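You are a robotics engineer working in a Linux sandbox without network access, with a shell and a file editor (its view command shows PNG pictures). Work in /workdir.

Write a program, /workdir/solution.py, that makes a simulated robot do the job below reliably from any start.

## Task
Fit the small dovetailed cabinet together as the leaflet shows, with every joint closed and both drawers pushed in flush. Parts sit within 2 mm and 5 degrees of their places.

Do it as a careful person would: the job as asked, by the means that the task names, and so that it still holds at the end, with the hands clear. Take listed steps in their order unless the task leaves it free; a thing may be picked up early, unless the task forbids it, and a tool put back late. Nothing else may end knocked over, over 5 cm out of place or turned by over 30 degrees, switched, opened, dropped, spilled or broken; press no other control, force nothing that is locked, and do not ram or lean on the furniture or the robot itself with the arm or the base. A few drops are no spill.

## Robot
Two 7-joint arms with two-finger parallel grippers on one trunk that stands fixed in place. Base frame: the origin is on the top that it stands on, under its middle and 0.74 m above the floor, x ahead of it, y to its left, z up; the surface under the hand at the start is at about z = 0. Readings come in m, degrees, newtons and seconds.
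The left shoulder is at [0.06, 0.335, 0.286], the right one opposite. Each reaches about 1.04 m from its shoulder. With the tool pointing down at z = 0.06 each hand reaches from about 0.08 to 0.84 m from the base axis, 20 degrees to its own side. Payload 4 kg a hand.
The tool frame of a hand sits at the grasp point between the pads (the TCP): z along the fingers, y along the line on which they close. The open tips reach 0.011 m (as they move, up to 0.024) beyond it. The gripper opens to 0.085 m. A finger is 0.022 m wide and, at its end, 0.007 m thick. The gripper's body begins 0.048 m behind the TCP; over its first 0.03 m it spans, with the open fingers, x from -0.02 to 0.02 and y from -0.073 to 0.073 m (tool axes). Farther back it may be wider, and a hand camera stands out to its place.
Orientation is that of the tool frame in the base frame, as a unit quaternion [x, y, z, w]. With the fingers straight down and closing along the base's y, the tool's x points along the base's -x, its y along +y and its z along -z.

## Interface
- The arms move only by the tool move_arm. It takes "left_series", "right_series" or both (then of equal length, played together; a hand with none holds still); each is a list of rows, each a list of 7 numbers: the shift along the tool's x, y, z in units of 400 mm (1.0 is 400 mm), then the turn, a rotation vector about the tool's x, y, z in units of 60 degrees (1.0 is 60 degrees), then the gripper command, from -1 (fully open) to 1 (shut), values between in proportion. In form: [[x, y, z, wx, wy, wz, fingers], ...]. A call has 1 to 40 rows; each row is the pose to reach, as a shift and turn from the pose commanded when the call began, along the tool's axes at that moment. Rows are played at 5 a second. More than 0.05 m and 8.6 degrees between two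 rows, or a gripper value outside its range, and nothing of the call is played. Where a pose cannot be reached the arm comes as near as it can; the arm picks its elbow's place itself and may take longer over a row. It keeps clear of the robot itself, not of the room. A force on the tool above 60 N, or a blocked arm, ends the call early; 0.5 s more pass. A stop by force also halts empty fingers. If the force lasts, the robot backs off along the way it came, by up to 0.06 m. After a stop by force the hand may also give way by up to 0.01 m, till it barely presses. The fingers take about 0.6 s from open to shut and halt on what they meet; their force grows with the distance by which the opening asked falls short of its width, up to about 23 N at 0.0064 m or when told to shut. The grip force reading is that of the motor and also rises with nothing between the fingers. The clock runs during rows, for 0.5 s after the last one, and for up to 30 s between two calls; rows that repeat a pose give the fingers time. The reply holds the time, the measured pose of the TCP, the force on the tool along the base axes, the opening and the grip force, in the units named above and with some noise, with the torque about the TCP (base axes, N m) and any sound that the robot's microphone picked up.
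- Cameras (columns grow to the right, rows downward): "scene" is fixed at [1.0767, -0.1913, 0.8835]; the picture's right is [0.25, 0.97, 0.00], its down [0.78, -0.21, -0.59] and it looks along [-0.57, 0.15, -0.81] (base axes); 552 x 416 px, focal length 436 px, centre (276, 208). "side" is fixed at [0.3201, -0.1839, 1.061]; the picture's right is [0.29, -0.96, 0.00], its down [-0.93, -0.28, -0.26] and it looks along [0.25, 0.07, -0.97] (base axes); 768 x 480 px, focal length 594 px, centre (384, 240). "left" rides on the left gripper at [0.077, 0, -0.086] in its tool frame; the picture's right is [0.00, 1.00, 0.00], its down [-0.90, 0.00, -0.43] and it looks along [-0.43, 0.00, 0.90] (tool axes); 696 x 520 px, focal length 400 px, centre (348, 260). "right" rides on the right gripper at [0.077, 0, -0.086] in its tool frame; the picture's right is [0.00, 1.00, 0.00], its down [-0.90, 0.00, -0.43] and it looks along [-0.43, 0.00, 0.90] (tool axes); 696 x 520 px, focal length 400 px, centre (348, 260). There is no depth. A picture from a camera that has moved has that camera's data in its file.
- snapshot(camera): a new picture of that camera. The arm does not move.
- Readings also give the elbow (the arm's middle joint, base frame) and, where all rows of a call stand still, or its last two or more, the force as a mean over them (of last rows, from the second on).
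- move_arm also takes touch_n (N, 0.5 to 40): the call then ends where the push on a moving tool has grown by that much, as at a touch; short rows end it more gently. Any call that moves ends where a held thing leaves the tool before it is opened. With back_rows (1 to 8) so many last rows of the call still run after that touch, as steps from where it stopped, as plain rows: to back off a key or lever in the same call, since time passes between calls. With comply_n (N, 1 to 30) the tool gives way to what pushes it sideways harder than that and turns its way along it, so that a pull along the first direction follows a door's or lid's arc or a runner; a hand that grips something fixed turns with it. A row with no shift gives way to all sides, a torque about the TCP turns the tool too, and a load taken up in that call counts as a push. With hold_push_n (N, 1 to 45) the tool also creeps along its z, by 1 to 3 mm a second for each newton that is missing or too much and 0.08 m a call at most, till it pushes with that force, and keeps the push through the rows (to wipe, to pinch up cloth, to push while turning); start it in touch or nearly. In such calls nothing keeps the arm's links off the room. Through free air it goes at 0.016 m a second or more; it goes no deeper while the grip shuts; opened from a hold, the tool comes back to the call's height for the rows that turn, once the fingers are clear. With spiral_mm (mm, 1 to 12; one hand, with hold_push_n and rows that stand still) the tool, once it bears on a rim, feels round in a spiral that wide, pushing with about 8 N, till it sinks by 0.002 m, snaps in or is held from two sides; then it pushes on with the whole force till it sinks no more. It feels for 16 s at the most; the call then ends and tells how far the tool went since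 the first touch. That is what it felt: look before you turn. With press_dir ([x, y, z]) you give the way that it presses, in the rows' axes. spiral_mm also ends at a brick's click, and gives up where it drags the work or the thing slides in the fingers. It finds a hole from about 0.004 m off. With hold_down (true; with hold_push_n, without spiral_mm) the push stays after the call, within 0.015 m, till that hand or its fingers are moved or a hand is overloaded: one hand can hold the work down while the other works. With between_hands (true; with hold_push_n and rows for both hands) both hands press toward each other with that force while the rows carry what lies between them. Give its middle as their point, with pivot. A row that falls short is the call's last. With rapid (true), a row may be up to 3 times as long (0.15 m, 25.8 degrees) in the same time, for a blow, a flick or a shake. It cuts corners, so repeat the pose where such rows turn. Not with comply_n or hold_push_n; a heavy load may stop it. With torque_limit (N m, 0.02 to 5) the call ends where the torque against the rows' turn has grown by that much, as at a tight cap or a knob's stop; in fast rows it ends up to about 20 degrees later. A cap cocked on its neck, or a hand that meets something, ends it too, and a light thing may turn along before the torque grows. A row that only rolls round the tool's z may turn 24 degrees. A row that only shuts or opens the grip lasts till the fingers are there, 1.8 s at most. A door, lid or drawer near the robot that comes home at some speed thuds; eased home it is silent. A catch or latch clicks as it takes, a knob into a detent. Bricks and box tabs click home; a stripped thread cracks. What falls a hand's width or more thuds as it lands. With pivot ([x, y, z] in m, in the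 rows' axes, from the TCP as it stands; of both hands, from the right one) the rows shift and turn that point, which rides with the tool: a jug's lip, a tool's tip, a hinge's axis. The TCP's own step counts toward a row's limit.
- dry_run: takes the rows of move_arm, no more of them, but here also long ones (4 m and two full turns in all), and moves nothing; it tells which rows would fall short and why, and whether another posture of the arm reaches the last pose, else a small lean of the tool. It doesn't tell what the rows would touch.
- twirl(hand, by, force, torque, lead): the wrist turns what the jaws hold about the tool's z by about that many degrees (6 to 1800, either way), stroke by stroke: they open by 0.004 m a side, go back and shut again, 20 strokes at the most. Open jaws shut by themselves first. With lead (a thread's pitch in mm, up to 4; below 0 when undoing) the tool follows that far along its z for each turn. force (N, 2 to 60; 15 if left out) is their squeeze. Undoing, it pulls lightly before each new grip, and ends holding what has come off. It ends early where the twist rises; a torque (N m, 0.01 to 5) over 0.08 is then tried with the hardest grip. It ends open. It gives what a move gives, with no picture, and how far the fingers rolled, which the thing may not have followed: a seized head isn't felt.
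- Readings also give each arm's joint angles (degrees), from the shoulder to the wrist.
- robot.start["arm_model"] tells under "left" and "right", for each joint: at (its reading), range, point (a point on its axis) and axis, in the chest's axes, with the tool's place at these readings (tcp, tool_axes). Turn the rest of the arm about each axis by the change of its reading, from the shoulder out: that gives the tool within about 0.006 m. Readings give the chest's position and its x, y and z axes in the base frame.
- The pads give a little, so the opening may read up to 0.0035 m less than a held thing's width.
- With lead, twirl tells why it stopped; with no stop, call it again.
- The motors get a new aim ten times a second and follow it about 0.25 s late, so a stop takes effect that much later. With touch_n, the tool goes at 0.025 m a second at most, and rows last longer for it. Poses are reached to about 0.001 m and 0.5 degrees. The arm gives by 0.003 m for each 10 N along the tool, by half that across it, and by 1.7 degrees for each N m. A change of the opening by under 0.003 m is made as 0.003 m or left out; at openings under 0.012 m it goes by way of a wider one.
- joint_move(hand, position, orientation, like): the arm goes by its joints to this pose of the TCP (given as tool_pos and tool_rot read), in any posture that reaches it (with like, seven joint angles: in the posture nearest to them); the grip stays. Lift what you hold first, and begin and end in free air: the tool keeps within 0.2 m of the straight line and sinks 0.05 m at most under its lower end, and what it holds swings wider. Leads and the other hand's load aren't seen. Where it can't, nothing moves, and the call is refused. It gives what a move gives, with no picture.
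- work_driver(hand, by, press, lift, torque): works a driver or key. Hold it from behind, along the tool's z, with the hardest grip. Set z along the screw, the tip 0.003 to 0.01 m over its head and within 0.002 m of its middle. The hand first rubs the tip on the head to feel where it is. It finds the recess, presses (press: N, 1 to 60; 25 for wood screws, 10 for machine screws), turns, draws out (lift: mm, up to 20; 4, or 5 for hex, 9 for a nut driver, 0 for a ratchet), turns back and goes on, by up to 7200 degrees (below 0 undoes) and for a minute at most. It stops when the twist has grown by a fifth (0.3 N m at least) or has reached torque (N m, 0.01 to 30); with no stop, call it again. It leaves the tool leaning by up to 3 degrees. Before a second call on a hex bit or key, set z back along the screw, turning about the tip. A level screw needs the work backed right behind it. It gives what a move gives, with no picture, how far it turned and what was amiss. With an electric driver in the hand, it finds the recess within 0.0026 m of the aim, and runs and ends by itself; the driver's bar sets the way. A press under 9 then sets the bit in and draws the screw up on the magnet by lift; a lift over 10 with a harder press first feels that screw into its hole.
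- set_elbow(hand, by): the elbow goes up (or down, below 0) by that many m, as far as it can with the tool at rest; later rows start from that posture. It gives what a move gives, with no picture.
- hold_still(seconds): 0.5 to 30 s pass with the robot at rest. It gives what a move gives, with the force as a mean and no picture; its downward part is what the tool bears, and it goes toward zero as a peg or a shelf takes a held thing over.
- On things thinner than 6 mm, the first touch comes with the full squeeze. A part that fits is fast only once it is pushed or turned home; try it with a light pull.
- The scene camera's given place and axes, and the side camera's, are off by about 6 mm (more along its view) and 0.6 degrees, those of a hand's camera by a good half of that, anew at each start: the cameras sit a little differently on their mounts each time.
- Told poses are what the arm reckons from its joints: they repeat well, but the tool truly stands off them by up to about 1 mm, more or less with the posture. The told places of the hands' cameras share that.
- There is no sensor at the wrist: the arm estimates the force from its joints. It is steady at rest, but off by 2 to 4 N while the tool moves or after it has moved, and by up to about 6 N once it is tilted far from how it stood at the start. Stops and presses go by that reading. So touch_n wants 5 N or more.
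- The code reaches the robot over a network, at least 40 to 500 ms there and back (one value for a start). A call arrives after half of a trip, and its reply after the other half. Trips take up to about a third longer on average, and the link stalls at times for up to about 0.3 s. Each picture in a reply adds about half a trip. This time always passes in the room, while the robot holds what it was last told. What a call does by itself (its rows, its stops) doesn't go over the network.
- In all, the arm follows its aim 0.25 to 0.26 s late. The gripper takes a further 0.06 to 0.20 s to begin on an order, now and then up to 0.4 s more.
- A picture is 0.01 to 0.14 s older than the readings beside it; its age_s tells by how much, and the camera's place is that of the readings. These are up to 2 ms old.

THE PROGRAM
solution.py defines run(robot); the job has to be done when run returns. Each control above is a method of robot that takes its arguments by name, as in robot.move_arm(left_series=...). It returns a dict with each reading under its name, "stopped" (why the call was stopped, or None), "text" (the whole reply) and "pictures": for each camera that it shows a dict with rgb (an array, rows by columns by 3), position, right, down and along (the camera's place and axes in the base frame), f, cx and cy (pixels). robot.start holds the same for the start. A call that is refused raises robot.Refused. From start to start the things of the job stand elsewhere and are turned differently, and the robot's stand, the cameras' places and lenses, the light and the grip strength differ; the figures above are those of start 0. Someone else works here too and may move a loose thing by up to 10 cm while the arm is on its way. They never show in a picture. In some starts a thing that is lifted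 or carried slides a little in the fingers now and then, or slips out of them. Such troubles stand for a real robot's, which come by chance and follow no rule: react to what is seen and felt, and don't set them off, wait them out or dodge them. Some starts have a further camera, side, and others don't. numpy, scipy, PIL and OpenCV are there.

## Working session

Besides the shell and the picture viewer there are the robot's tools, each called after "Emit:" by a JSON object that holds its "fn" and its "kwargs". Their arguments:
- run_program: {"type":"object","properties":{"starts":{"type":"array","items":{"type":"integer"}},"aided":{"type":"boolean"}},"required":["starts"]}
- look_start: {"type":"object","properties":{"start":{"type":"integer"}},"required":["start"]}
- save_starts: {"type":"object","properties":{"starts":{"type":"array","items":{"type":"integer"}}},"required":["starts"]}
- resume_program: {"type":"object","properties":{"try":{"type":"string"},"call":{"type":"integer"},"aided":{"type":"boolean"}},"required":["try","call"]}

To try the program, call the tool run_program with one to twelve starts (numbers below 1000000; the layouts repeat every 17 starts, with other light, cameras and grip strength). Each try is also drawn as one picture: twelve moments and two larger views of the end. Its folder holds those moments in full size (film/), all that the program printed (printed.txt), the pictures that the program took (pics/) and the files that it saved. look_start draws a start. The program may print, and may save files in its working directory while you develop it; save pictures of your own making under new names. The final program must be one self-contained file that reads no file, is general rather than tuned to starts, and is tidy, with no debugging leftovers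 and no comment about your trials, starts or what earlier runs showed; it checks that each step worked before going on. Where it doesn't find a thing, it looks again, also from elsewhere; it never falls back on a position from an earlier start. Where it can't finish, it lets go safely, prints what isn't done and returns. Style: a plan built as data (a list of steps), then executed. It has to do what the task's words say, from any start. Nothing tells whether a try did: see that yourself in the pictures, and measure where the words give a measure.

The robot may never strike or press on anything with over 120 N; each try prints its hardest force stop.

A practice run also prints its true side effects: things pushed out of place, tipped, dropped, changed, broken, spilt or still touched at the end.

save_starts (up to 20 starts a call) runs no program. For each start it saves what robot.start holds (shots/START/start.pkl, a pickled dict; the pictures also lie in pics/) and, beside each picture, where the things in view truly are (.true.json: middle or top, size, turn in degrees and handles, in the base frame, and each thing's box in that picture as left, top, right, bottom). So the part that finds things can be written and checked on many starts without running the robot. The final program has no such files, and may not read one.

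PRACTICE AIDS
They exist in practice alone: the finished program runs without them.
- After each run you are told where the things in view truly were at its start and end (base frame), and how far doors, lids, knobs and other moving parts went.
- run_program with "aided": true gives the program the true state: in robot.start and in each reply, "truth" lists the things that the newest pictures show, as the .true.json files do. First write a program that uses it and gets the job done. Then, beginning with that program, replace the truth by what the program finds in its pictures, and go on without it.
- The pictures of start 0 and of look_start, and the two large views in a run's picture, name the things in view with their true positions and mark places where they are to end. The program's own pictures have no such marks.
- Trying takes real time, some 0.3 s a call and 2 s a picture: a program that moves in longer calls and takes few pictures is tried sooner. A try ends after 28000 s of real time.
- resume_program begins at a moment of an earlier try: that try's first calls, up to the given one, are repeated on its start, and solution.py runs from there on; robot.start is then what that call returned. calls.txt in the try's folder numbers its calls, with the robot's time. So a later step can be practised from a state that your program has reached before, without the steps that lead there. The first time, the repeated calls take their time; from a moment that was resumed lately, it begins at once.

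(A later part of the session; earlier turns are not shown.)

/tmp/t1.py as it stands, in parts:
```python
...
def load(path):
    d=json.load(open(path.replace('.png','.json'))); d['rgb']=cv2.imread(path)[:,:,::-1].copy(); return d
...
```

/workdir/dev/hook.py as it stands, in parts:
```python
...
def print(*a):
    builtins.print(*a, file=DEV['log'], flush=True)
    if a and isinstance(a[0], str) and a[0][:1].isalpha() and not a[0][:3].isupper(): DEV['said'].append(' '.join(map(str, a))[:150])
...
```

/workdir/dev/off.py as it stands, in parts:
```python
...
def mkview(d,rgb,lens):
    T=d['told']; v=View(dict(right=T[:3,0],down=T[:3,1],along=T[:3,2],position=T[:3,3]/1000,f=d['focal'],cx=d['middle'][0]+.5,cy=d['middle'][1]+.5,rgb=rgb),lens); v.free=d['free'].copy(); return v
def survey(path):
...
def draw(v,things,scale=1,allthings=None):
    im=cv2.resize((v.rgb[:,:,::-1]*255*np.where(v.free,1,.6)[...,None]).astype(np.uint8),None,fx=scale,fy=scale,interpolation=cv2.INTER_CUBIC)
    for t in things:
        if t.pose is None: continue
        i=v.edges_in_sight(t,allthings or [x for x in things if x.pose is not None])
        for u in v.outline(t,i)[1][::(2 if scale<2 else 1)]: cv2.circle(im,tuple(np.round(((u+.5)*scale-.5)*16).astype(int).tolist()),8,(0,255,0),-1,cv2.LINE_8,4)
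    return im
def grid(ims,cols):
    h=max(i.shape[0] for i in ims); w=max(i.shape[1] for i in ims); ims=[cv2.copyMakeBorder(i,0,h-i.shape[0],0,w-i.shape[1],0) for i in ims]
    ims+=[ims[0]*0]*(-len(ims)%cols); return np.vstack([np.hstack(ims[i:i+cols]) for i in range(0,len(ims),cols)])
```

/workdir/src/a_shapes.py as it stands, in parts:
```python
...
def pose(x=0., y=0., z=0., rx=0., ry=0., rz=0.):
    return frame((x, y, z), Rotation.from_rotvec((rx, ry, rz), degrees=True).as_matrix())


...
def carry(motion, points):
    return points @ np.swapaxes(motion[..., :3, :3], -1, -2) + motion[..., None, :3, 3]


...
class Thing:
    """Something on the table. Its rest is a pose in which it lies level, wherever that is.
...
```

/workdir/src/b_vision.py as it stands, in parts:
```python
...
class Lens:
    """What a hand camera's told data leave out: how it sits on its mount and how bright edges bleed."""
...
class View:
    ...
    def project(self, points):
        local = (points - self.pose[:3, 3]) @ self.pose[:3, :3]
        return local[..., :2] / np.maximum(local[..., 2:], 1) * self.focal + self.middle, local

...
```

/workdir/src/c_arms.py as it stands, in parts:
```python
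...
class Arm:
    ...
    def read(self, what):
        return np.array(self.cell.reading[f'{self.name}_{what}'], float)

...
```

```bash
cd /workdir && grep -v 'look [0-9]' runs/012_start2/log.txt | cut -c1-200 | awk '/fit the top/{p=1} p||/LEFT|SEATED|LENS|KEYS|FOUND|EXTRA/' | sed 's/the force on the tool changed.*//' | head -130
```

```text
KEYS ['stopped', 'text', 'taken', 'truth', 'pictures']
LENS right [ 3.54 -0.18 -1.35  0.15 -0.18 -0.19] -0.22 jig [295.02 -29.91  -0.     0.    -0.   -89.96] bottom [ 0.06  0.05 14.    0.   -0.    0.01]
FOUND [('jig', [295.0, -30.0, -0.0], -90), ('leaflet', [608.0, -151.0, 1.0], -90), ('wide rack', [215.0, 201.0, -1.0], -90), ('long rack', [367.0, 201.0, -1.0], -90), ('top', [388.0, -189.0, 7.0], 30)
LEFT 0.22444435350275185
SEATED side (array([ 0.26, -0.07,  0.48,  0.02, -0.11,  0.05]), np.float64(0.8648715353204258))
LEFT 0.3633128217521349
SEATED side (array([ 0.16, -0.32,  0.32,  0.09,  0.2 ,  0.09]), np.float64(0.8570450290918306))
LEFT 0.027027624809016257
SEATED back panel (array([ 0.03, -0.09, -0.22, -0.19, -0.36,  0.08]), np.float64(0.8582740256969883))
LEFT 0.21815369333543477
SEATED divider (array([-0.29, -0.75,  2.07,  0.54,  0.21,  0.13]), np.float64(0.8213683648769566))
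===== fit the top
  #107 r move_  [285.7 -30.  129.2] F [ 1.3 -0.3 -1. ] w 84.8 t 175  
NOTCH 1
the right arm has no free way
NOTCH -1
  #108 r joint  [ 354.1 -130.6   83.3] q [ 53.  32.   1. 118.  30.  43.  44.] dq 1 w 85.3 t 181  
  #109 r move_  [ 354.2 -130.6   83.4] F [-0.7  0.2 -0.7] w 85.3 t 182  
     measure top [ 387.16 -189.5     5.07    0.08    0.03   29.87] grade 0.79
TRANSFER (31, 'right', 'top', array([ 387., -190.,    5.]), 'grip', array([  0.,   0.,  17., 180.,   0.,   0.]), 60, 80.0)
  #111 r move_  [ 354.1 -130.6   83.3] F [-0.7  0.2 -0.7] w 80.0 t 184  
  #112 r joint  [ 387.2 -189.6   87. ] q [ 50.  30.  37. 122. -30.  37.  38.] dq 3 w 80.0 t 188  
     measure top [ 386.79 -189.79    4.96    0.      0.06   29.95] grade 0.84
  #114 r move_  [ 386.5 -190.2   62. ] F [ 0.7  0.3 -0.4] w 80.0 t 189  
  #115 r move_ {'touch_n': 9} [ 387.1 -189.7   22.1] F [-0.2 -0.8 -0.9] w 80.0 t 192  
     measure top [ 386.76 -190.13    5.06   -0.04    0.1    30.05] grade 0.79
  #117 r move_  [ 387.2 -189.6   22.3] F [ 1.1 -1.   1.9] w 60.0 t 194  
  #118 r move_  [ 386.8 -189.8   86.8] F [ 1.  -0.7 -2.3] w 60.0 t 197  
  #119 r joint  [404.3 -51.9 162.4] q [ 51.  23.  19. 109. -15.  41. -52.] dq 0 w 60.0 t 202  
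  #120 r joint  [294.9 -30.3 109.1] q [  53.   26.    1.  115.   -0.   39. -141.] dq 1 w 60.0 t 208  
     observe rel [ 1.04  0.12 78.15 -0.26 -0.07  0.16] grip [-0.17  0.09 17.1 ] jig [295.05 -29.78  -0.14  -0.01  -0.36 -89.95] grade 0.84 0.82
  #122 r move_  [294.2 -29.  108.7] F [ 0.6 -2.3 -1.4] w 60.0 t 209  
  #123 r move_ {'touch_n': 9} [294.2 -29.4  94.1] F [ 0.  -0.9 -1.3] w 60.0 t 211  
     observe rel [-0.21 -0.42 62.79 -0.37 -0.27  0.19] grip [-0.13  0.08 17.06] jig [295.   -29.99   0.15   0.16  -0.23 -89.98] grade 0.82 0.80
  #125 r move_  [294.3 -29.4  94.1] F [ 0.3 -1.  -1.8] w 60.0 t 212  
  #126 r move_ {'touch_n': 9} [294.4 -29.6  81.4] F [ 1.  -0.4 -0.7] w 60.0 t 215  
LEFT 0.38848536691158864
  #127 r move_  [294.5 -29.3  81.3] F [ 0.1 -1.5  6.6] w 60.0 t 217  
  #128 r move_  [294.5 -29.5  81.3] F [ 0.9 -0.5 -0.2] w 60.0 t 218  
     observe rel [-0.26 -0.05 49.8  -0.06  0.16  0.07] grip [-0.23  0.07 17.13] jig [294.71 -29.9    0.44   0.19  -0.23 -89.93] grade 0.76 0.81
  #130 r move_  [294.5 -29.5  81.3] F [ 0.9 -0.4 -0.7] w 72.0 t 219  
  #131 r move_  [294.7 -30.  145.8] F [ 0.8 -1.4 -2.4] w 72.0 t 222  
SEATED top (array([-0.18, -0.17,  0.62,  0.09, -0.01,  0.11]), np.float64(0.8046960680583383))
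===== fit the handle
TRANSFER (19, 'right', 'handle', array([277., 331.,  15.]), 'grip', array([  0.,   0.,  25., 180.,   0.,   0.]), 12.1, 32.1)
  #133 r move_  [294.6 -30.1 145.6] F [ 0.7 -1.4 -2.4] w 32.0 t 224  
  #134 r joint  [276.4 330.9 104.4] q [  72.   66.   -0.   32.    0.   82. -138.] dq 1 w 32.0 t 228  
     measure handle [275.72 333.73  13.76  -0.01  -0.01 -65.35] grade 0.69
  #136 r move_  [275.5 333.4  79. ] F [ 1.5  0.1 -0.8] w 32.0 t 230  
  #137 r move_ {'touch_n': 9} [275.6 333.7  38.5] F [-0.8  0.2 -0.5] w 32.0 t 233  
     measure handle [275.16 334.63  12.02  -0.06  -0.09 -65.33] grade 0.75
  #139 r move_ {'touch_n': 9} [274.7 334.6  36.5] F [-1.1  0.7 -0.6] w 32.0 t 234  
  #140 r move_  [274.8 334.5  37.8] F [-0.2  0.6  0.2] w 12.0 t 236  
  #141 r move_  [275.2 334.4 101.9] F [-0.3 -1.4 -1. ] w 12.0 t 238  
  #142 r joint  [339.3 196.  171.9] q [  63.   41.    2.   71.   -2.   62. -138.] dq 2 w 12.0 t 241  
  #143 r joint  [294.2 -29.  126. ] q [  52.   24.   -0.  114.    0.   41. -142.] dq 0 w 12.0 t 244  
     observe rel [-0.83 -0.38 84.98  0.11  1.08  0.14] grip [-0.47 -0.   26.93] jig [294.9  -29.72   0.16   0.02  -0.12 -89.92] grade 0.59 0.83
  #145 r move_  [294.  -28.8 127.4] F [ 0.7 -1.  -0.4] w 12.0 t 245  
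  #146 r move_ {'touch_n': 9} [294.3 -28.7 113.2] F [ 0.6 -1.3 -0.9] w 12.0 t 246  
     observe rel [-1.43 -0.12 71.59  0.01  0.7   0.11] grip [-0.98 -0.07 27.7 ] jig [294.89 -29.7   -0.17   0.11  -0.13 -89.89] grade 0.63 0.81
  #148 r move_  [293.9 -30.  113.5] F [ 0.  -0.3 -1.3] w 12.0 t 248  
  #149 r move_ {'touch_n': 9} [294.2 -28.6 107.3] F [-0.6 -1.  -0.7] w 12.0 t 251 STOP stopped in row 10 (right hand): 
LEFT 3.6483564868031477
     observe rel [-1.33 -0.49 65.38  0.06  0.84  0.16] grip [-1.22 -0.07 28.05] jig [294.92 -29.78   0.15  -0.08  -0.14 -89.94] grade 0.66 0.79
  #151 r move_ {'touch_n': 9} [294.2 -28.6 114.6] F [ 1.3 -1.4 -1.6] w 12.0 t 252  
     observe rel [-1.17 -0.7  72.55 -0.14  0.42  0.17] grip [-1.21 -0.08 28.09] jig [295.06 -29.78   0.06  -0.02  -0.06 -89.91] grade 0.62 0.83
  #153 r move_  [294.  -28.7 114.4] F [ 1.3 -1.4 -1.6] w 12.0 t 254  
  #154 r move_ {'touch_n': 9} [294.6 -28.5 107.4] F [ 0.3 -2.6  5.6] w 12.0 t 256  
LEFT 3.1325340589676376
     observe rel [-1.66 -0.31 65.14 -0.09  0.73  0.34] grip [-1.36 -0.05 28.26] jig [294.94 -29.85  -0.1   -0.01  -0.01 -89.92] grade 0.67 0.77
  #156 r move_ {'touch_n': 9} [294.1 -29.1 114.3] F [ 1.  -0.2 -1.1] w 12.0 t 258  
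     observe rel [-0.85 -0.51 72.22 -0.1   0.45  0.35] grip [-1.31 -0.1  28.19] jig [294.88 -29.83  -0.06  -0.02  -0.06 -89.93] grade 0.64 0.80
  #158 r move_  [294.1 -29.2 114.1] F [ 1.  -0.1 -1.1] w 12.0 t 259  
  #159 r move_ {'touch_n': 9} [294.1 -29.  107.3] F [ 1.  -1.5  0.6] w 12.0 t 262 STOP stopped in row 10 (right hand): 
LEFT 3.047450385838751
     observe rel [-1.02 -0.66 65.2  -0.11  0.83  0.35] grip [-1.37 -0.07 28.3 ] jig [294.96 -29.84  -0.13  -0.04  -0.09 -89.95] grade 0.66 0.80
  #161 r move_ {'touch_n': 9} [294.5 -28.8 114.9] F [ 0.4  0.4 -1.3] w 12.0 t 264  
     observe rel [-1.24 -0.3  72.64 -0.08  0.78  0.26] grip [-1.32 -0.09 28.23] jig [294.86 -30.    -0.05   0.    -0.04 -89.93] grade 0.63 0.83
  #163 r move_  [294.4 -28.9 114.7] F [ 0.5  0.4 -1.3] w 12.0 t 265  
  #164 r move_ {'touch_n': 9} [294.6 -28.7 107.3] F [-0.6 -1.   6.2] w 12.0 t 268  
LEFT 3.005326152318792
     observe rel [-1.23 -0.5  65.1  -0.07  1.16  0.42] grip [-1.36 -0.06 28.26] jig [294.97 -29.73  -0.29  -0.1   -0.13 -89.95] grade 0.66 0.76
  #166 r move_ {'touch_n': 9} [294.5 -28.5 114.5] F [-0.4 -0.4 -2.2] w 12.0 t 269  
     observe rel [-1.19 -0.3  72.44 -0.08  0.73  0.24] grip [-1.3  -0.1  28.19] jig [294.85 -29.71  -0.1    0.02  -0.04 -89.92] grade 0.65 0.82
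  #168 r move_  [294.5 -28.6 114.3] F [-0.4 -0.3 -2.2] w 12.0 t 271  
  #169 r move_ {'touch_n': 9} [294.2 -28.8 107.4] F [-1.  -1.4  5.7] w 12.0 t 273  
LEFT 3.197770997332491
     observe rel [-1.09 -0.66 65.2  -0.05  1.18  0.4 ] grip [-1.35 -0.07 28.25] jig [294.92 -29.61   0.01  -0.11  -0.12 -89.96] grade 0.67 0.76
  #171 r move_ {'touch_n': 9} [294.5 -28.3 114.3] F [1.1 0.9 0. ] w 12.0 t 275  
     observe rel [-1.61 -0.19 72.02 -0.06  0.75  0.29] grip [-1.29 -0.1  28.19] jig [294.98 -29.7    0.08   0.    -0.02 -89.92] grade 0.62 0.83
  #173 r move_  [294.5 -28.3 114.2] F [1.1 0.8 0.1] w 12.0 t 276  
  #174 r move_ {'touch_n': 9} [294.7 -28.3 107.3] F [-1.4 -1.   6.8] w 12.0 t 279  
LEFT 2.9020219218241188
     observe rel [-1.31 -0.4  65.17 -0.03  1.18  0.44] grip [-1.33 -0.06 28.24] jig [294.88 -29.82   0.02  -0.24  -0.06 -89.95] grade 0.67 0.75
  #176 r move_  [294.8 -27.8 107.2] F [-1.  -1.8 12.9] w 12.0 t 281  
  #177 r move_  [295.  -27.9 107.4] F [-0.7 -0.8  7.5] w 12.0 t 282  
     observe rel [-1.69 -0.13 65.14 -0.09  1.06  0.45] grip [-1.35 -0.08 28.26] jig [294.91 -29.76   0.04  -0.21  -0.05 -89.94] grade 0.66 0.75
  #179 r move_  [295.  -27.8 107.4] F [0.1 0.3 0.1] w 23.5 t 284  
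  #180 r move_  [295.5 -26.7 169.5] F [-0.5 -1.6 -0.9] w 23.5 t 287  
SEATED handle (array([-1.45, -0.25,  1.97, -0.11,  0.88,  0.35]), np.float64(0.7882214814278131))
===== set the right drawer in
TRANSFER (52, 'right', 'drawer', array([ 458., -306.,   20.]), 'grip', array([ -12.,    0.,   20.,  116., -116.,  -21.]), 55, 75.0)
  #182 r move_  [295.4 -26.8 169.2] F [-0.5 -1.6 -0.9] w 75.2 t 290  
  #183 r joint  [ 445.6 -344.3   95.6] q [-18.  29.  -0. 118. -34.  38. -61.] dq 0 w 75.2 t 294  
     measure drawer [ 456.43 -306.97   19.63    0.19   -0.1   -17.19] grade 0.84
  #185 r move_  [ 446.3 -337.2   71.5] F [ 0.4 -0.3 -0.3] w 75.2 t 296  
  #186 r move_ {'touch_n': 9} [ 451.  -324.    34.2] F [ 1.3 -1.  -0.7] w 75.2 t 299  
     measure drawer [ 456.41 -306.83   19.69    0.23   -0.09  -17.19] grade 0.77
  #188 r move_  [ 451.2 -324.1   34.3] F [ 1.  -1.1 -0.6] w 54.8 t 300  
  #189 r move_  [ 450.8 -324.6   98.6] F [ 1.1  0.7 -2.1] w 54.8 t 303  
  #190 r joint  [ 445.4 -106.7  187.2] q [ 29.  20. -11. 108.  22.  44. -25.] dq 2 w 54.8 t 308  
  #191 r joint  [233. 165. 233.] q [ 75.  22. -20. 115.  78.  45.  13.] dq 2 w 54.8 t 313  
  #192 r joint  [193.5 -61.8  54.2] q [ 76.  34. -19. 139.  77.  38.  14.] dq 1 w 54.8 t 314  
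     observe rel [ 33.13 -80.75  27.14   5.62  -0.09  -0.05] grip [-11.93   0.06  19.97] jig [294.02 -29.41   0.48  -0.1   -0.25 -90.18] grade 0.78 0.70
  #194 r move_  [191.9 -60.1  53.9] F [-0.7  0.5 -2.3] w 54.8 t 316  
  #195 r move_ {'touch_n': 9} [207.  -60.6  49.8] F [-1.1  0.  -2. ] w 54.8 t 317  
     observe rel [ 32.16 -67.63  22.73   5.77   0.03  -0.  ] grip [-11.92   0.05  19.94] jig [294.2  -29.49   0.66  -0.23  -0.2  -90.24] grade 0.79 0.71
  #197 r move_  [206.9 -60.5  49.9] F [-1.1  0.  -2. ] w 54.8 t 319  
  #198 r move_ {'touch_n': 9} [215.2 -60.6  50.9] F [-0.2  0.7 -1.2] w 54.8 t 321  
  #199 r move_ {'touch_n': 9} [215.1 -60.3  48.6] F [-0.5  0.6 -1.6] w 54.8 t 322  
  #200 r move_ {'touch_n': 9} [221.7 -60.2  53.3] F [-0.9 -0.5 -1.1] w 54.8 t 326  
  #201 r move_ {'touch_n': 9} [240.4 -60.5  54.2] F [-0.1 -1.7 -0.9] w 54.8 t 330  
LEFT 0.3511217246322028
     observe rel [ 32.07 -35.8   25.21   0.82   0.05   0.09] grip [-11.99   0.05  19.83] jig [294.24 -29.55   0.59  -0.19  -0.04 -90.19] grade 0.73 0.77
  #203 r move_  [240.5 -60.5  54.3] F [-0.3 -0.2 -0.1] w 67.3 t 332  
  #204 r move_  [218.  -59.9 115.2] F [-0.5 -0.1 -1.4] w 67.3 t 334  
SEATED drawer (array([  0.54, -24.57,  -0.07,   2.27,   0.19,  -0.16]), np.float64(0.7401587166762101))
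===== push the right drawer flush
  #206 r move_  [217.9 -60.1 114.9] F [-0.6 -0.1 -1.4] w 0.0 t 337  
  #207 r joint  [194.9 -60.4 122.2] q [ 33.  24. -50. 131.  45.  41.  62.] dq 0 w 0.0 t 339  
```

```bash
cd /workdir && for s in 1 4 6; do echo; echo START $s; grep -E 'LEFT|SEATED|LENS|PUSHED|EXTRA|=====|TRANSFER' runs/012_start$s/log.txt | cut -c1-170; done
```

```text
START 1
===== find the jig and the parts
LENS right [ 1.67  0.3   3.27 -0.11  0.21 -0.01] -0.22 jig [194.85 -30.2   -0.    -0.    -0.   -90.31] bottom [ 0.04  0.1  14.    0.   -0.   -0.02]
===== fit the right side
TRANSFER (23, 'right', 'side', array([115., 147.,  35.]), 'grip', array([   2.,    0.,   23.,   -0., -170.,   -0.]), 60, 80.0)
LEFT 0.012451619818101372
SEATED side (array([ 0.09,  0.06,  0.12, -0.03,  0.03, -0.16]), np.float64(0.7960571158231576))
===== fit the left side
TRANSFER (46, 'right', 'side', array([116., 255.,  36.]), 'grip', array([  2.,   0.,  23.,  16.,   0., 179.]), 60, 80.0)

START 4
===== find the jig and the parts
LENS right [ 0.63 -2.01  0.15 -0.46  0.33  0.28] -0.08 jig [294.71  20.24  -0.     0.     0.   -90.26] bottom [-0.02  0.01 14.    0.    0.    0.01]
===== fit the right side
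TRANSFER (17, 'right', 'side', array([216., 196.,  35.]), 'grip', array([  0.,   0.,  23.,   0., 180.,   0.]), 60, 80.0)
LEFT 0.8995745995695091
SEATED side (array([ 0.14,  0.07,  0.49,  0.17, -0.04,  0.27]), np.float64(0.80637313236444))
===== fit the left side
TRANSFER (15, 'right', 'side', array([215., 305.,  36.]), 'grip', array([ 0.,  0., 23.,  0., -0.,  0.]), 60, 80.0)
LEFT 0.6379531298029478
SEATED side (array([-0.34,  0.13,  0.37,  0.28, -0.02,  0.02]), np.float64(0.8304253642460457))
===== fit the back panel
TRANSFER (12, 'right', 'back panel', array([369., 251.,  24.]), 'grip', array([  0.,   0.,  23.,   0., 180.,   0.]), 3.9, 23.9)
LEFT 3.244826182752631
LEFT 2.6580012796543198
LEFT 2.220508302819465
LEFT 1.2271261951725823
SEATED back panel (array([-0.33, -0.01,  0.51,  0.24,  0.64, -0.05]), np.float64(0.8704322892523663))
===== fit the divider
TRANSFER (14, 'right', 'divider', array([214., 250.,  29.]), 'grip', array([  -3.,    0.,   25.,  127., -127.,    0.]), 7.7, 27.7)
LEFT 1.6437154867021124
LEFT 0.11164190099048192
SEATED divider (array([-0.07, -0.76,  1.56, -0.18,  0.14, -0.01]), np.float64(0.8068528952531967))
===== fit the top
TRANSFER (19, 'right', 'top', array([158., -51.,   5.]), 'grip', array([   1.,    0.,   17.,   -0., -170.,   -0.]), 60, 80.0)

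START 6
===== find the jig and the parts
LENS right [-3.15 -0.12 -1.54  0.11 -0.    0.09] -0.19 jig [295.05  70.58  -0.     0.     0.   -89.97] bottom [ 0.02 -0.01 14.    0.   -0.    0.01]
===== fit the right side
TRANSFER (17, 'right', 'side', array([215., 247.,  36.]), 'grip', array([  0.,   0.,  23.,   0., 180.,   0.]), 60, 80.0)
LEFT 0.4043884241570929
SEATED side (array([ 0.21,  0.25,  0.04,  0.2 ,  0.17, -0.01]), np.float64(0.800306716227363))
===== fit the left side
TRANSFER (21, 'right', 'side', array([214., 355.,  36.]), 'grip', array([ -2.,   0.,  23.,   0., -10.,   0.]), 60, 80.0)
LEFT 0.005278410785875443
SEATED side (array([-0.05,  0.34,  0.45,  0.3 ,  0.13,  0.08]), np.float64(0.8167238713707735))
===== fit the back panel
TRANSFER (22, 'right', 'back panel', array([368., 302.,  26.]), 'grip', array([  0.,   0.,  23.,   0., 180.,   0.]), 3.9, 23.9)
LEFT 0.5998178483649538
SEATED back panel (array([-0.7 , -0.07,  0.3 , -0.09,  0.29, -0.13]), np.float64(0.876132937396831))
===== fit the divider
TRANSFER (18, 'right', 'divider', array([215., 300.,  29.]), 'grip', array([  3.,   0.,  25., 127., 127.,   0.]), 7.7, 27.7)
LEFT 0.040102879299636
SEATED divider (array([-0.22, -0.33,  0.66,  0.13,  0.12, -0.05]), np.float64(0.7324027051424863))
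===== fit the top
TRANSFER (17, 'right', 'top', array([352., -79.,   5.]), 'grip', array([  0.,   0.,  17.,   0., 180.,   0.]), 60, 80.0)
LEFT 0.5775073561780447
SEATED top (array([-0.45,  0.2 ,  0.75, -0.19,  0.1 ,  0.24]), np.float64(0.7794804804582967))
===== fit the handle
TRANSFER (17, 'right', 'handle', array([177.,  20.,  14.]), 'grip', array([  0.,   0.,  25.,   0., 180.,   0.]), 12.1, 32.1)
LEFT 3.7961670074931195
LEFT 6.150830090634436
LEFT 2.7171887481234434
LEFT 2.8952430242169815
LEFT 2.628873126346769
LEFT 2.690936120008797
SEATED handle (array([-2.56,  0.19,  2.06,  0.1 , -0.84, -0.17]), np.float64(0.7751435829032555))
===== set the right drawer in
TRANSFER (36, 'right', 'drawer', array([ 202., -213.,   20.]), 'grip', array([ -12.,    0.,   20.,  116., -116.,  -21.]), 55, 75.0)
LEFT 8.10217720405883
LEFT 8.04689303973297
LEFT 8.556371114712633
LEFT 6.945887813904419
LEFT 8.602816553063445
LEFT 8.997880175944939
SEATED drawer (array([  0.13, -34.74,   1.88,   0.5 ,  -1.03,   0.74]), np.float64(0.22518614028437595))
===== push the right drawer flush
PUSHED 21.820565828297134 (array([  1.45, -20.2 ,   0.89,  -0.06,  -0.69,   1.46]), np.float64(0.2647815578015465)) 20.383122814036312
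PUSHED 21.948883904178288 (array([  1.88, -19.27,   0.38,  -0.02,  -0.27,   1.67]), np.float64(0.33913377346772394)) 19.444654278088876
PUSHED 21.986846177953176 (array([  2.12, -19.24,   0.09,  -0.02,  -0.13,   1.77]), np.float64(0.34355813601156987)) 19.290300573072614
PUSHED 22.335431410428306 (array([  2.25, -19.04,   0.1 ,  -0.02,  -0.11,   1.83]), np.float64(0.30266940578264795)) 19.075927890153082
PUSHED 22.75049773286861 (array([  2.31, -19.29,  -0.05,  -0.01,  -0.03,   1.76]), np.float64(0.3112273511581201)) 19.355142592613674
===== set the left drawer in
TRANSFER None
```

```bash
cd /workdir && cat >> dev/off.py <<'EOF'
class Run:
    def __init__(s,path):
        s.path=path if path.startswith('/') else glob.glob('/workdir/runs/'+path)[0]; s.d=pickle.load(open(s.path+'/views.pkl','rb'))
        s.files=[f for f in sorted(glob.glob(s.path+'/pics/*.png')) if not os.path.basename(f).startswith('000_')]
        import json
        s.pos=[1000*np.array(json.load(open(f[:-3]+'json'))['position']) for f in s.files]
    def file(s,i):
        d=s.d[i]; c=[k for k,f in enumerate(s.files) if f.endswith(d['arm']+'.png')]
        own=[k for k in range(len(s.d)) if s.d[k]['arm']==d['arm']]
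        if len(c)==len(own): return s.files[c[own.index(i)]]
        return s.files[min(c,key=lambda k:norm(s.pos[k]-d['told'][:3,3]))]
    def view(s,i,when='after'):
        d=dict(s.d[i]); rgb=cv2.imread(s.file(i))[:,:,::-1]; L=Lens(); L.mount,L.bleed,L.table_colour=d['mount'],d['bleed'],d['table']
        d['free']=np.unpackbits(d['free'])[:rgb.shape[0]*rgb.shape[1]].reshape(rgb.shape[:2])
        return mkview(d,rgb,L),[Thing(t[0],t[1].copy()) for t in d[when]]
def crop(v,im,point,size,scale):
    u=(v.project(np.array([point],float))[0][0]*scale).astype(int); w,h=size
    x=int(np.clip(u[0]-w//2,0,im.shape[1]-w)); y=int(np.clip(u[1]-h//2,0,im.shape[0]-h)); return im[y:y+h,x:x+w]
EOF
grep -n 'look [0-9]\|=====' runs/012_start4/log.txt | cut -c1-60 | tail -32 | tr '\n' ';'; echo; awk '/fit the back/{p=1} /fit the divider/{p=0} p' runs/012_start4/log.txt | cut -c1-180 | sed 's/the force on the tool changed.*//' | tail -36; ls runs/012_start4/pics | wc -l;  ls runs/012_start4/pics | head -20 | tr '\n' ' '
```

```text
51:  #39 r look 10 [-0.11 -0.02 -0.14];53:===== fit the left side;57:  #42 r look 11 [-0.26 -0.09 -0.22];61:  #45 r look 12 [-0.3   0.25 -0.16];67:  #50 r look 13 [-0.11  0.44 -0.2 ];71:  #53 r look 14 [0.16 0.13 0.1 ];78:  #58 r look 15 [-0.27  0.35 -0.12];82:  #61 r look 16 [-0.06  0.16 -0.33];84:===== fit the back panel;88:  #64 r look 17 [-0.07 -0.    0.1 ];92:  #67 r look 18 [-0.12  0.19  0.11];98:  #72 r look 19 [-0.54  0.33 -0.19];102:  #75 r look 20 [-0.14 -0.26 -0.12];107:  #78 r look 21 [-0.25  0.34 -0.39];110:  #80 r look 22 [-0.37  0.48 -0.12];115:  #83 r look 23 [-0.17  0.31 -0.26];118:  #85 r look 24 [-0.46  0.11 -0.35];123:  #88 r look 25 [-0.19  0.31 -0.16];126:  #90 r look 26 [-0.35  0.12  0.11];133:  #95 r look 27 [ 0.02  0.3  -0.37];137: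  #98 r look 28 [-0.17  0.22 -0.6 ];139:===== fit the divider;143:  #101 r look 29 [-0.05  0.02 -0.06];147:  #104 r look 30 [-0.14 -0.06  0.25];153:  #109 r look 31 [-0.36  0.11  0.08];157:  #112 r look 32 [ 0.1   0.06 -0.01];162:  #115 r look 33 [-0.09  0.18 -0.11];165:  #117 r look 34 [-0.06  0.04  0.07];172:  #122 r look 35 [-0.2   0.37  0.11];176:  #125 r look 36 [-0.24  0.2  -0.03];178:===== fit the top;183:  #129 r look 37 [-0.09  0.09 -0.18];
     observe rel [ 0.64 21.29 67.18 -0.06 -0.65 -0.03] grip [-1.17 -0.34 25.32] jig [294.54  20.2   -0.36  -0.07  -0.19 -90.24] grade 0.66 0.85
  #76 r move_  [316.3  21.2 106.5] F [0.2 0.2 0.9] w 3.9 t 138  
  #77 r move_ {'touch_n': 9} [316.8  23.5  67.1] F [-0.8  2.5  6.2] w 3.9 t 146  
LEFT 3.244826182752631
  #78 r look 21 [-0.25  0.34 -0.39]
     observe rel [-4.17 21.61 29.68  0.2   1.07 -0.03] grip [-0.7  -0.34 23.73] jig [294.39  18.98  -0.65  -0.25   0.03 -90.26] grade 0.57 0.44
  #79 r move_ {'touch_n': 9} [316.8  19.7 104.9] F [ 0.5 -0.3 -0.2] w 3.9 t 150  
  #80 r look 22 [-0.37  0.48 -0.12]
     observe rel [ 0.16 21.55 68.57  0.16  1.14  0.27] grip [-0.35 -0.29 22.55] jig [294.46  19.86  -0.34  -0.16  -0.11 -90.25] grade 0.57 0.60
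  #81 r move_  [316.5  21.1 103.7] F [0.1 0.  0.6] w 3.9 t 151  
  #82 r move_ {'touch_n': 9} [317.2  21.5  63.7] F [0.7 0.8 6.6] w 3.9 t 160  
LEFT 2.6580012796543198
  #83 r look 23 [-0.17  0.31 -0.26]
     observe rel [-2.   21.57 27.74 -0.2   1.18 -0.13] grip [ 0.96 -0.34 21.25] jig [294.86  20.45   0.44  -0.17  -0.19 -89.95] grade 0.67 0.46
  #84 r move_ {'touch_n': 9} [317.1  21.  103.6] F [-0.1 -0.1  0.1] w 3.9 t 163  
  #85 r look 24 [-0.46  0.11 -0.35]
     observe rel [-1.5  21.76 68.03  0.12  0.15  0.22] grip [ 1.06 -0.28 21.41] jig [294.43  20.21  -0.21  -0.19  -0.16 -90.24] grade 0.65 0.60
  #86 r move_  [317.1  21.  103.5] F [-0.1  0.   0. ] w 3.9 t 165  
  #87 r move_ {'touch_n': 9} [316.6  20.   62.3] F [ 0.1 -0.5  4.8] w 3.9 t 173  
LEFT 2.220508302819465
  #88 r look 25 [-0.19  0.31 -0.16]
     observe rel [-0.94 21.29 27.81  0.17  1.   -0.03] grip [ 1.81 -0.28 20.31] jig [294.6   20.78  -0.02   0.02   0.12 -90.05] grade 0.64 0.42
  #89 r move_ {'touch_n': 9} [317.   20.4 102.1] F [1.2 0.6 0.3] w 3.9 t 177  
  #90 r look 26 [-0.35  0.12  0.11]
     observe rel [-1.14 21.84 67.09 -0.3   0.09  0.27] grip [ 1.77 -0.25 21.23] jig [294.52  20.24  -0.22   0.03  -0.14 -90.25] grade 0.65 0.62
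  #91 r move_  [316.7  19.3 102.9] F [1.  0.7 0.2] w 3.9 t 178  
  #92 r move_ {'touch_n': 9} [316.5  19.8  61.2] F [ 0.5 -0.7  3.6] w 3.9 t 186  
LEFT 1.2271261951725823
  #93 r move_  [316.8  20.3  58.7] F [-0.1  0.3  5.9] w 3.9 t 188  
  #94 r move_  [316.5  19.6  60.3] F [0.5 0.4 1.4] w 3.9 t 189  
  #95 r look 27 [ 0.02  0.3  -0.37]
     observe rel [-0.46 21.45 25.5   0.27  0.62  0.03] grip [ 1.8  -0.28 20.21] jig [294.8   20.52   0.15  -0.04  -0.06 -90.31] grade 0.67 0.46
  #96 r move_  [316.6  19.7  60.3] F [0.6 0.5 1.5] w 16.0 t 191  
  #97 r move_  [316.6  22.6 125.1] F [0.5 0.4 0.4] w 16.0 t 194  
  #98 r look 28 [-0.17  0.22 -0.6 ]
SEATED back panel (array([-0.33, -0.01,  0.51,  0.24,  0.64, -0.05]), np.float64(0.8704322892523663))
84
000_left.json 000_left.png 000_right.json 000_right.png 000_scene.json 000_scene.png 000_side.json 000_side.png 005_right.json 005_right.png 009_right.json 009_right.png 014_right.json 014_right.png 018_right.json 018_right.png 022_right.json 022_right.png 027_right.json 027_right.png 
```

```bash
cd /workdir && cat > dev/v1.py <<'EOF'
exec(open('/workdir/dev/off.py').read())
R=Run(sys.argv[1]); idx=[int(a) for a in sys.argv[2].split(',')]; sc=float(sys.argv[3]) if len(sys.argv)>3 else 1; cols=int(sys.argv[4]) if len(sys.argv)>4 else 2
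box=[int(a) for a in sys.argv[5].split(',')] if len(sys.argv)>5 else (0,0,696,520)
ims=[]
for i in idx:
    v,th=R.view(i); im=draw(v,th,sc); im=im[int(box[1]*sc):int(box[3]*sc),int(box[0]*sc):int(box[2]*sc)].copy(); cv2.putText(im,str(i),(5,20),0,.7,(0,255,255),2); ims.append(im)
cv2.imwrite('/workdir/pics/v.png',grid(ims,cols))
EOF
python3 dev/v1.py 012_start4 19,20,21,28 1 2 0,60,696,480
```

```text
(no output)
```

View /workdir/pics/v.png

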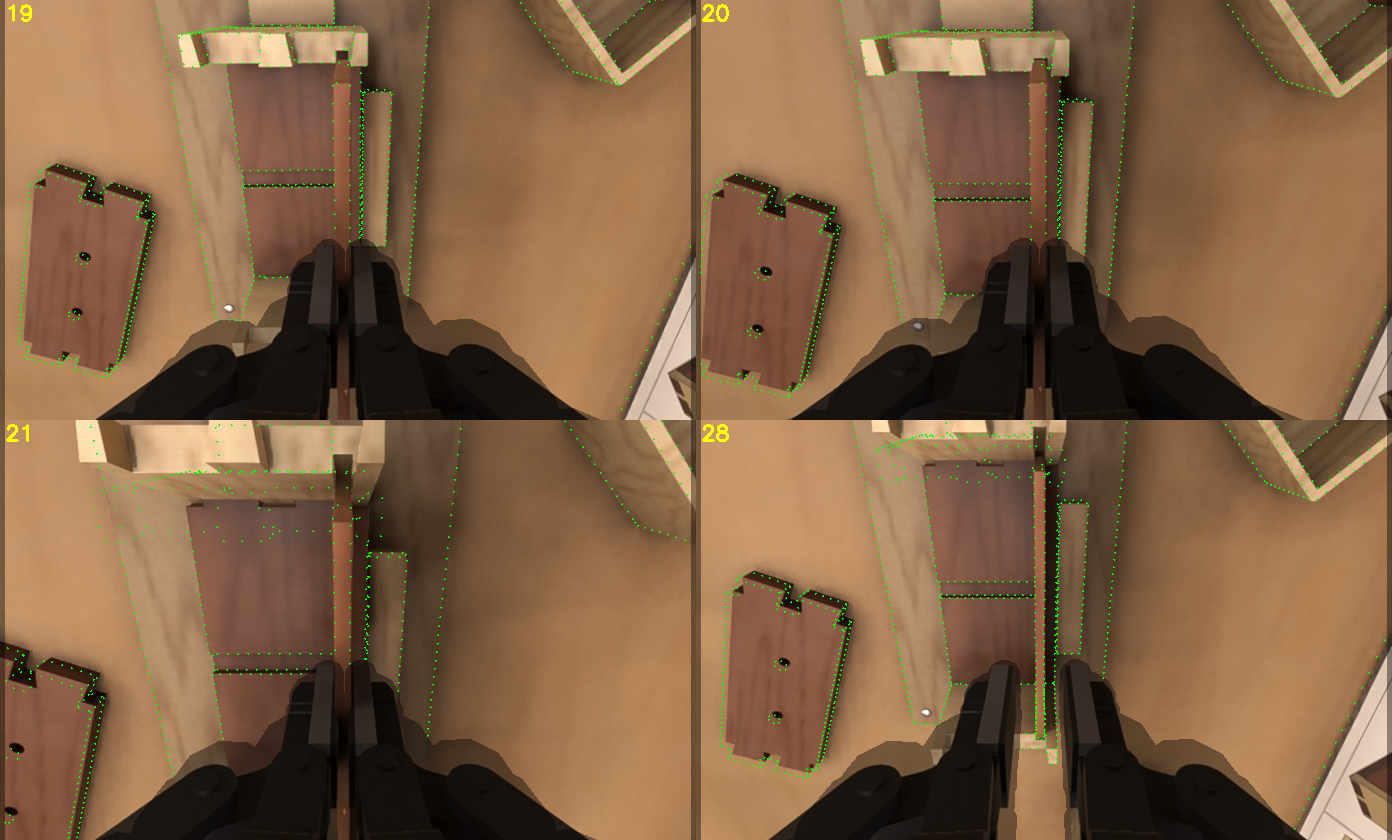

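```bash
cd /workdir && cat > dev/t1.py <<'EOF'
exec(open('/workdir/dev/off.py').read())
NAME={'side':'cabinet side','bottom':'cabinet bottom','top':'cabinet top','handle':'cabinet handle','drawer':'small drawer','back panel':'back panel','divider':'divider'}
def mid(t):
    m=t['middle']; return 1000*np.array([m[k] for k in 'xyz'] if isinstance(m,dict) else m)
if __name__=='__main__':
  R=Run(sys.argv[1]); a,b=map(int,sys.argv[2].split('-'))
  print([t for t in R.d[a]['truth'] if 'side' in t['name']][:1])
  for i in range(a,min(b+1,len(R.d))):
    d=R.d[i]; tr=d['truth']; B=[t[1] for t in d['after'] if t[0]=='bottom'][0]; s=''
    for (k,T,home),(_,_,held) in zip(d['after'],d['before']):
        if k not in NAME or not(held or (len(sys.argv)>3 and k in sys.argv[3].split(','))): continue
        c=[t for t in tr if t['name']==NAME[k]]
        if not c: continue
        t=min(c,key=lambda t:norm(mid(t)-T[:3,3]))
        if norm(mid(t)-T[:3,3])>25: continue
        e=(T[:3,3]-mid(t))@B[:3,:3]; s+=' | %s%s true %s err %s tilt %s/%.1f'%(k[:4],'*'*held,(inv(B)@np.r_[mid(t),1])[:3].round(1),e.round(1),t.get('tilt'),np.degrees(np.arccos(abs(T[2,2]))))
    print(i,s)
EOF
python3 dev/t1.py 012_start4 17-28 'back panel,side,bottom' | cut -c1-330
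```

```text
[{'name': 'cabinet side', 'centre': [0.295, 0.086, 0.039], 'size': [0.01, 0.06, 0.059], 'yaw': 90.0, 'tilt': 180, 'foot_top_z': [0.009, 0.069]}]Traceback (most recent call last):
  File "/workdir/dev/t1.py", line 14, in <module>
    t=min(c,key=lambda t:norm(mid(t)-T[:3,3]))
  File "/workdir/dev/t1.py", line 14, in <lambda>
    t=min(c,key=lambda t:norm(mid(t)-T[:3,3]))
                              ~~~^^^
  File "/workdir/dev/t1.py", line 4, in mid
    m=t['middle']; return 1000*np.array([m[k] for k in 'xyz'] if isinstance(m,dict) else m)
      ~^^^^^^^^^^
KeyError: 'middle'
```

```bash
cd /workdir && sed -i "s/m=t\['middle'\]/m=t['centre']/" dev/t1.py && python3 dev/t1.py 012_start4 17-28 'back panel,side,bottom' | cut -c1-330; python3 dev/t1.py 012_start2 30-40 'handle' | cut -c1-200
```

```text
[{'name': 'cabinet side', 'centre': [0.295, 0.086, 0.039], 'size': [0.01, 0.06, 0.059], 'yaw': 90.0, 'tilt': 180, 'foot_top_z': [0.009, 0.069]}]
17  | bott true [0.6 0.5 0.1] err [-0.6 -0.5 -0.1] tilt 0/0.1 | side true [65.7  0.7 25. ] err [-0.1 -0.6 -0.1] tilt 0/0.1 | side true [-65.3   0.3  25.1] err [-0.1 -0.1 -0.2] tilt 180/0.1 | back true [-229.6   71.8   14.3] err [-0.6 -0.4 -0.2] tilt 0/0.1
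18  | bott true [0.6 0.5 0.1] err [-0.6 -0.5 -0.1] tilt 0/0.1 | side true [65.7  0.7 25. ] err [-0.1 -0.6 -0.1] tilt 0/0.1 | side true [-65.3   0.3  25.1] err [-0.1 -0.1 -0.2] tilt 180/0.1 | back true [-229.6   71.8   14.3] err [-0.4 -0.4 -0.2] tilt 0/0.1
19  | bott true [0.8 0.7 0.3] err [-0.8 -0.7 -0.3] tilt 0/0.3 | side true [65.9  0.8 25.1] err [-0.2 -0.8 -0.2] tilt 0/0.3 | side true [-65.1   0.7  25.6] err [-0.3 -0.5 -0.7] tilt 180/0.3 | back* true [ 1.1 22.9 83.3] err [ 0.1 -1.1 -1.2] tilt 0/0.6
20  | bott true [0.5 0.5 0.4] err [-0.5 -0.5 -0.4] tilt 0/0.2 | side true [65.6  0.6 25.2] err [ 0.  -0.6 -0.3] tilt 0/0.2 | side true [-65.4   0.4  25.5] err [-0.  -0.3 -0.6] tilt 180/0.2 | back* true [-0.3 21.6 69.3] err [ 0.9 -0.3 -2.2] tilt 1/0.8
21  | bott true [0.5 0.5 0.6] err [-0.5 -0.5 -0.6] tilt 0/0.2 | side true [65.6  0.7 25.5] err [ 0.3 -0.6 -0.6] tilt 0/0.2 | side true [-72.4   0.2  25.8] err [ 7.1 -0.2 -0.9] tilt 164/0.2 | back* true [-4.5 22.4 33.7] err [ 0.3 -0.8 -4. ] tilt 8/0.9
22  | bott true [1.  0.4 0.3] err [-1.  -0.4 -0.3] tilt 0/0.2 | side true [66.1  0.6 25.1] err [-0.6 -0.7 -0.2] tilt 0/0.2 | side true [-71.9   0.1  25.5] err [ 5.8 -0.3 -0.6] tilt 164/0.2 | back* true [ 0.2 22.4 71.3] err [ 0.  -0.8 -2.8] tilt 7/1.0
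23  | bott true [ 1.3 -0.  -0.4] err [-1.3  0.   0.4] tilt 0/0.2 | side true [66.4  0.1 24.3] err [-1.2  0.   0.6] tilt 0/0.2 | side true [-71.6  -0.1  24.8] err [ 5.2 -0.3  0.1] tilt 164/0.2 | back* true [-1.6 22.  29.6] err [-0.4 -0.4 -1.8] tilt 5/1.0
24  | bott true [0.7 0.4 0.2] err [-0.7 -0.4 -0.2] tilt 0/0.2 | side true [65.8  0.6 24.9] err [-0.8 -0.6 -0. ] tilt 0/0.2 | side true [-71.2   0.2  25.5] err [ 4.3 -0.4 -0.6] tilt 164/0.2 | back* true [-1.1 22.4 70.2] err [-0.4 -0.6 -2.2] tilt 4/0.1
25  | bott true [0.5 0.2 0. ] err [-0.5 -0.2 -0. ] tilt 0/0.1 | side true [66.4  0.3 25.1] err [-1.2 -0.2 -0.2] tilt 1/0.1 | side true [-72.6  -0.   24.9] err [ 6.1 -0.5  0. ] tilt 163/0.1 | back* true [ 0.4 22.2 28. ] err [-1.3 -0.9 -0.2] tilt 3/1.1
26  | bott true [0.  0.4 0.2] err [-0.  -0.4 -0.2] tilt 0/0.1 | side true [65.1  0.7 25.1] err [ 0.2 -0.7 -0.2] tilt 0/0.1 | side true [-72.9   0.2  25.3] err [ 6.6 -0.4 -0.4] tilt 163/0.1 | back* true [ 0.1 22.6 68.2] err [-1.2 -0.7 -1.1] tilt 2/0.2
27  | bott true [ 0.3  0.1 -0.2] err [-0.3 -0.1  0.2] tilt 0/0.1 | side true [65.3  0.3 24.8] err [-0.  -0.4  0.1] tilt 0/0.1 | side true [-71.7  -0.1  24.9] err [ 5.4 -0.  -0. ] tilt 164/0.1 | back* true [ 1.2 22.2 25.8] err [-1.7 -0.7 -0.3] tilt 1/0.6
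28  | bott true [0.3 0.1 0.3] err [-0.3 -0.1 -0.3] tilt 0/0.1 | side true [65.3  0.3 25.2] err [-0.  -0.4 -0.3] tilt 0/0.1 | side true [-71.7   0.   25.5] err [ 5.3 -0.2 -0.6] tilt 164/0.1 | back true [ 0.3 22.2 25.3] err [-0.9 -0.5 -0.5] tilt 0/0.1
[{'name': 'cabinet side', 'centre': [0.294, 0.035, 0.039], 'size': [0.01, 0.06, 0.059], 'yaw': 90.0, 'tilt': 180, 'foot_top_z': [0.009, 0.069]}]
30  | hand true [-362.4  -17.8    1.6] err [ 2.2  0.8 -0.1] tilt 0/0.0
31  | hand true [-362.4  -17.8    1.6] err [ 2.2  0.8 -0.1] tilt 0/0.0
32  | top* true [ 1.   0.6 78.1] err [ 0.  -0.5  0. ] tilt 0/0.3 | hand true [-362.3  -17.8    2.7] err [ 2.2  0.8 -0.1] tilt 0/0.0
33  | top* true [-0.5 -0.4 62.9] err [ 0.3 -0.  -0.1] tilt 0/0.3 | hand true [-362.6  -17.7    1.2] err [ 2.2  0.8 -0.1] tilt 0/0.0
34  | top* true [-0.4 -0.1 49.6] err [0.1 0.1 0.2] tilt 0/0.2 | hand true [-362.5  -17.1    0.8] err [ 2.2  0.8 -0.1] tilt 0/0.0
35  | hand true [-362.3  -17.     1. ] err [ 2.2  0.8 -0. ] tilt 0/0.0
36  | hand true [-362.3  -17.     1. ] err [-0.7 -0.3 -1.2] tilt 0/0.0
37  | hand true [-362.3  -17.     1. ] err [-1.6 -0.8 -3. ] tilt 0/0.1
38  | hand* true [ 1.8 -0.5 87.8] err [-2.7  0.1 -2.9] tilt 0/1.0
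39  | hand* true [ 1.7 -0.4 76.2] err [-3.1  0.3 -4.6] tilt 1/0.7
40  | hand* true [ 1.8 -0.6 69.8] err [-3.2  0.1 -4.5] tilt 1/0.7
```

```bash
cd /workdir && cat > dev/v2.py <<'EOF'
exec(open('/workdir/dev/off.py').read())
# usage: run:idx,idx ... ; kind ; scale ; w,h ; cols [; local point]
kind=sys.argv[2]; sc=float(sys.argv[3]); size=[int(a) for a in sys.argv[4].split(',')]; cols=int(sys.argv[5]); ims=[]
for spec in sys.argv[1].split():
    r,idx=spec.split(':'); R=Run(r)
    for i in map(int,idx.split(',')):
        v,th=R.view(i)
        c=[t for t in th if t.kind==kind]; t=min(c,key=lambda t:norm(t.centre-v.hand[:3,3])); p=t.centre
        if len(sys.argv)>6:
            q=np.array(eval(sys.argv[6]),float); p=min([carry(t.pose,q*s)[0] for s in ((1,1,1),(-1,1,1))],key=lambda p:norm(p-v.pose[:3,3]))
        im=crop(v,draw(v,[t],sc,th),p,size,sc).copy(); cv2.putText(im,str(i),(5,20),0,.7,(0,255,255),2); ims.append(im)
cv2.imwrite('/workdir/pics/v.png',grid(ims,cols))
EOF
python3 dev/v2.py "012_start4:18,19,20,21,22 012_start2:19,20" 'back panel' 4 200,400 7 '(60,0,0)'; cp pics/v.png pics/v1.png; python3 dev/v2.py "012_start2:36,37,38,39 012_start6:36,38" 'handle' 2.6 230,480 6 '(8,0,0)'; python3 -c "
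import cv2,numpy as np
a,b=cv2.imread('pics/v1.png'),cv2.imread('pics/v.png'); cv2.imwrite('pics/v.png',np.vstack([a[:,:1380],b]))"
```

```text
(no output)
```

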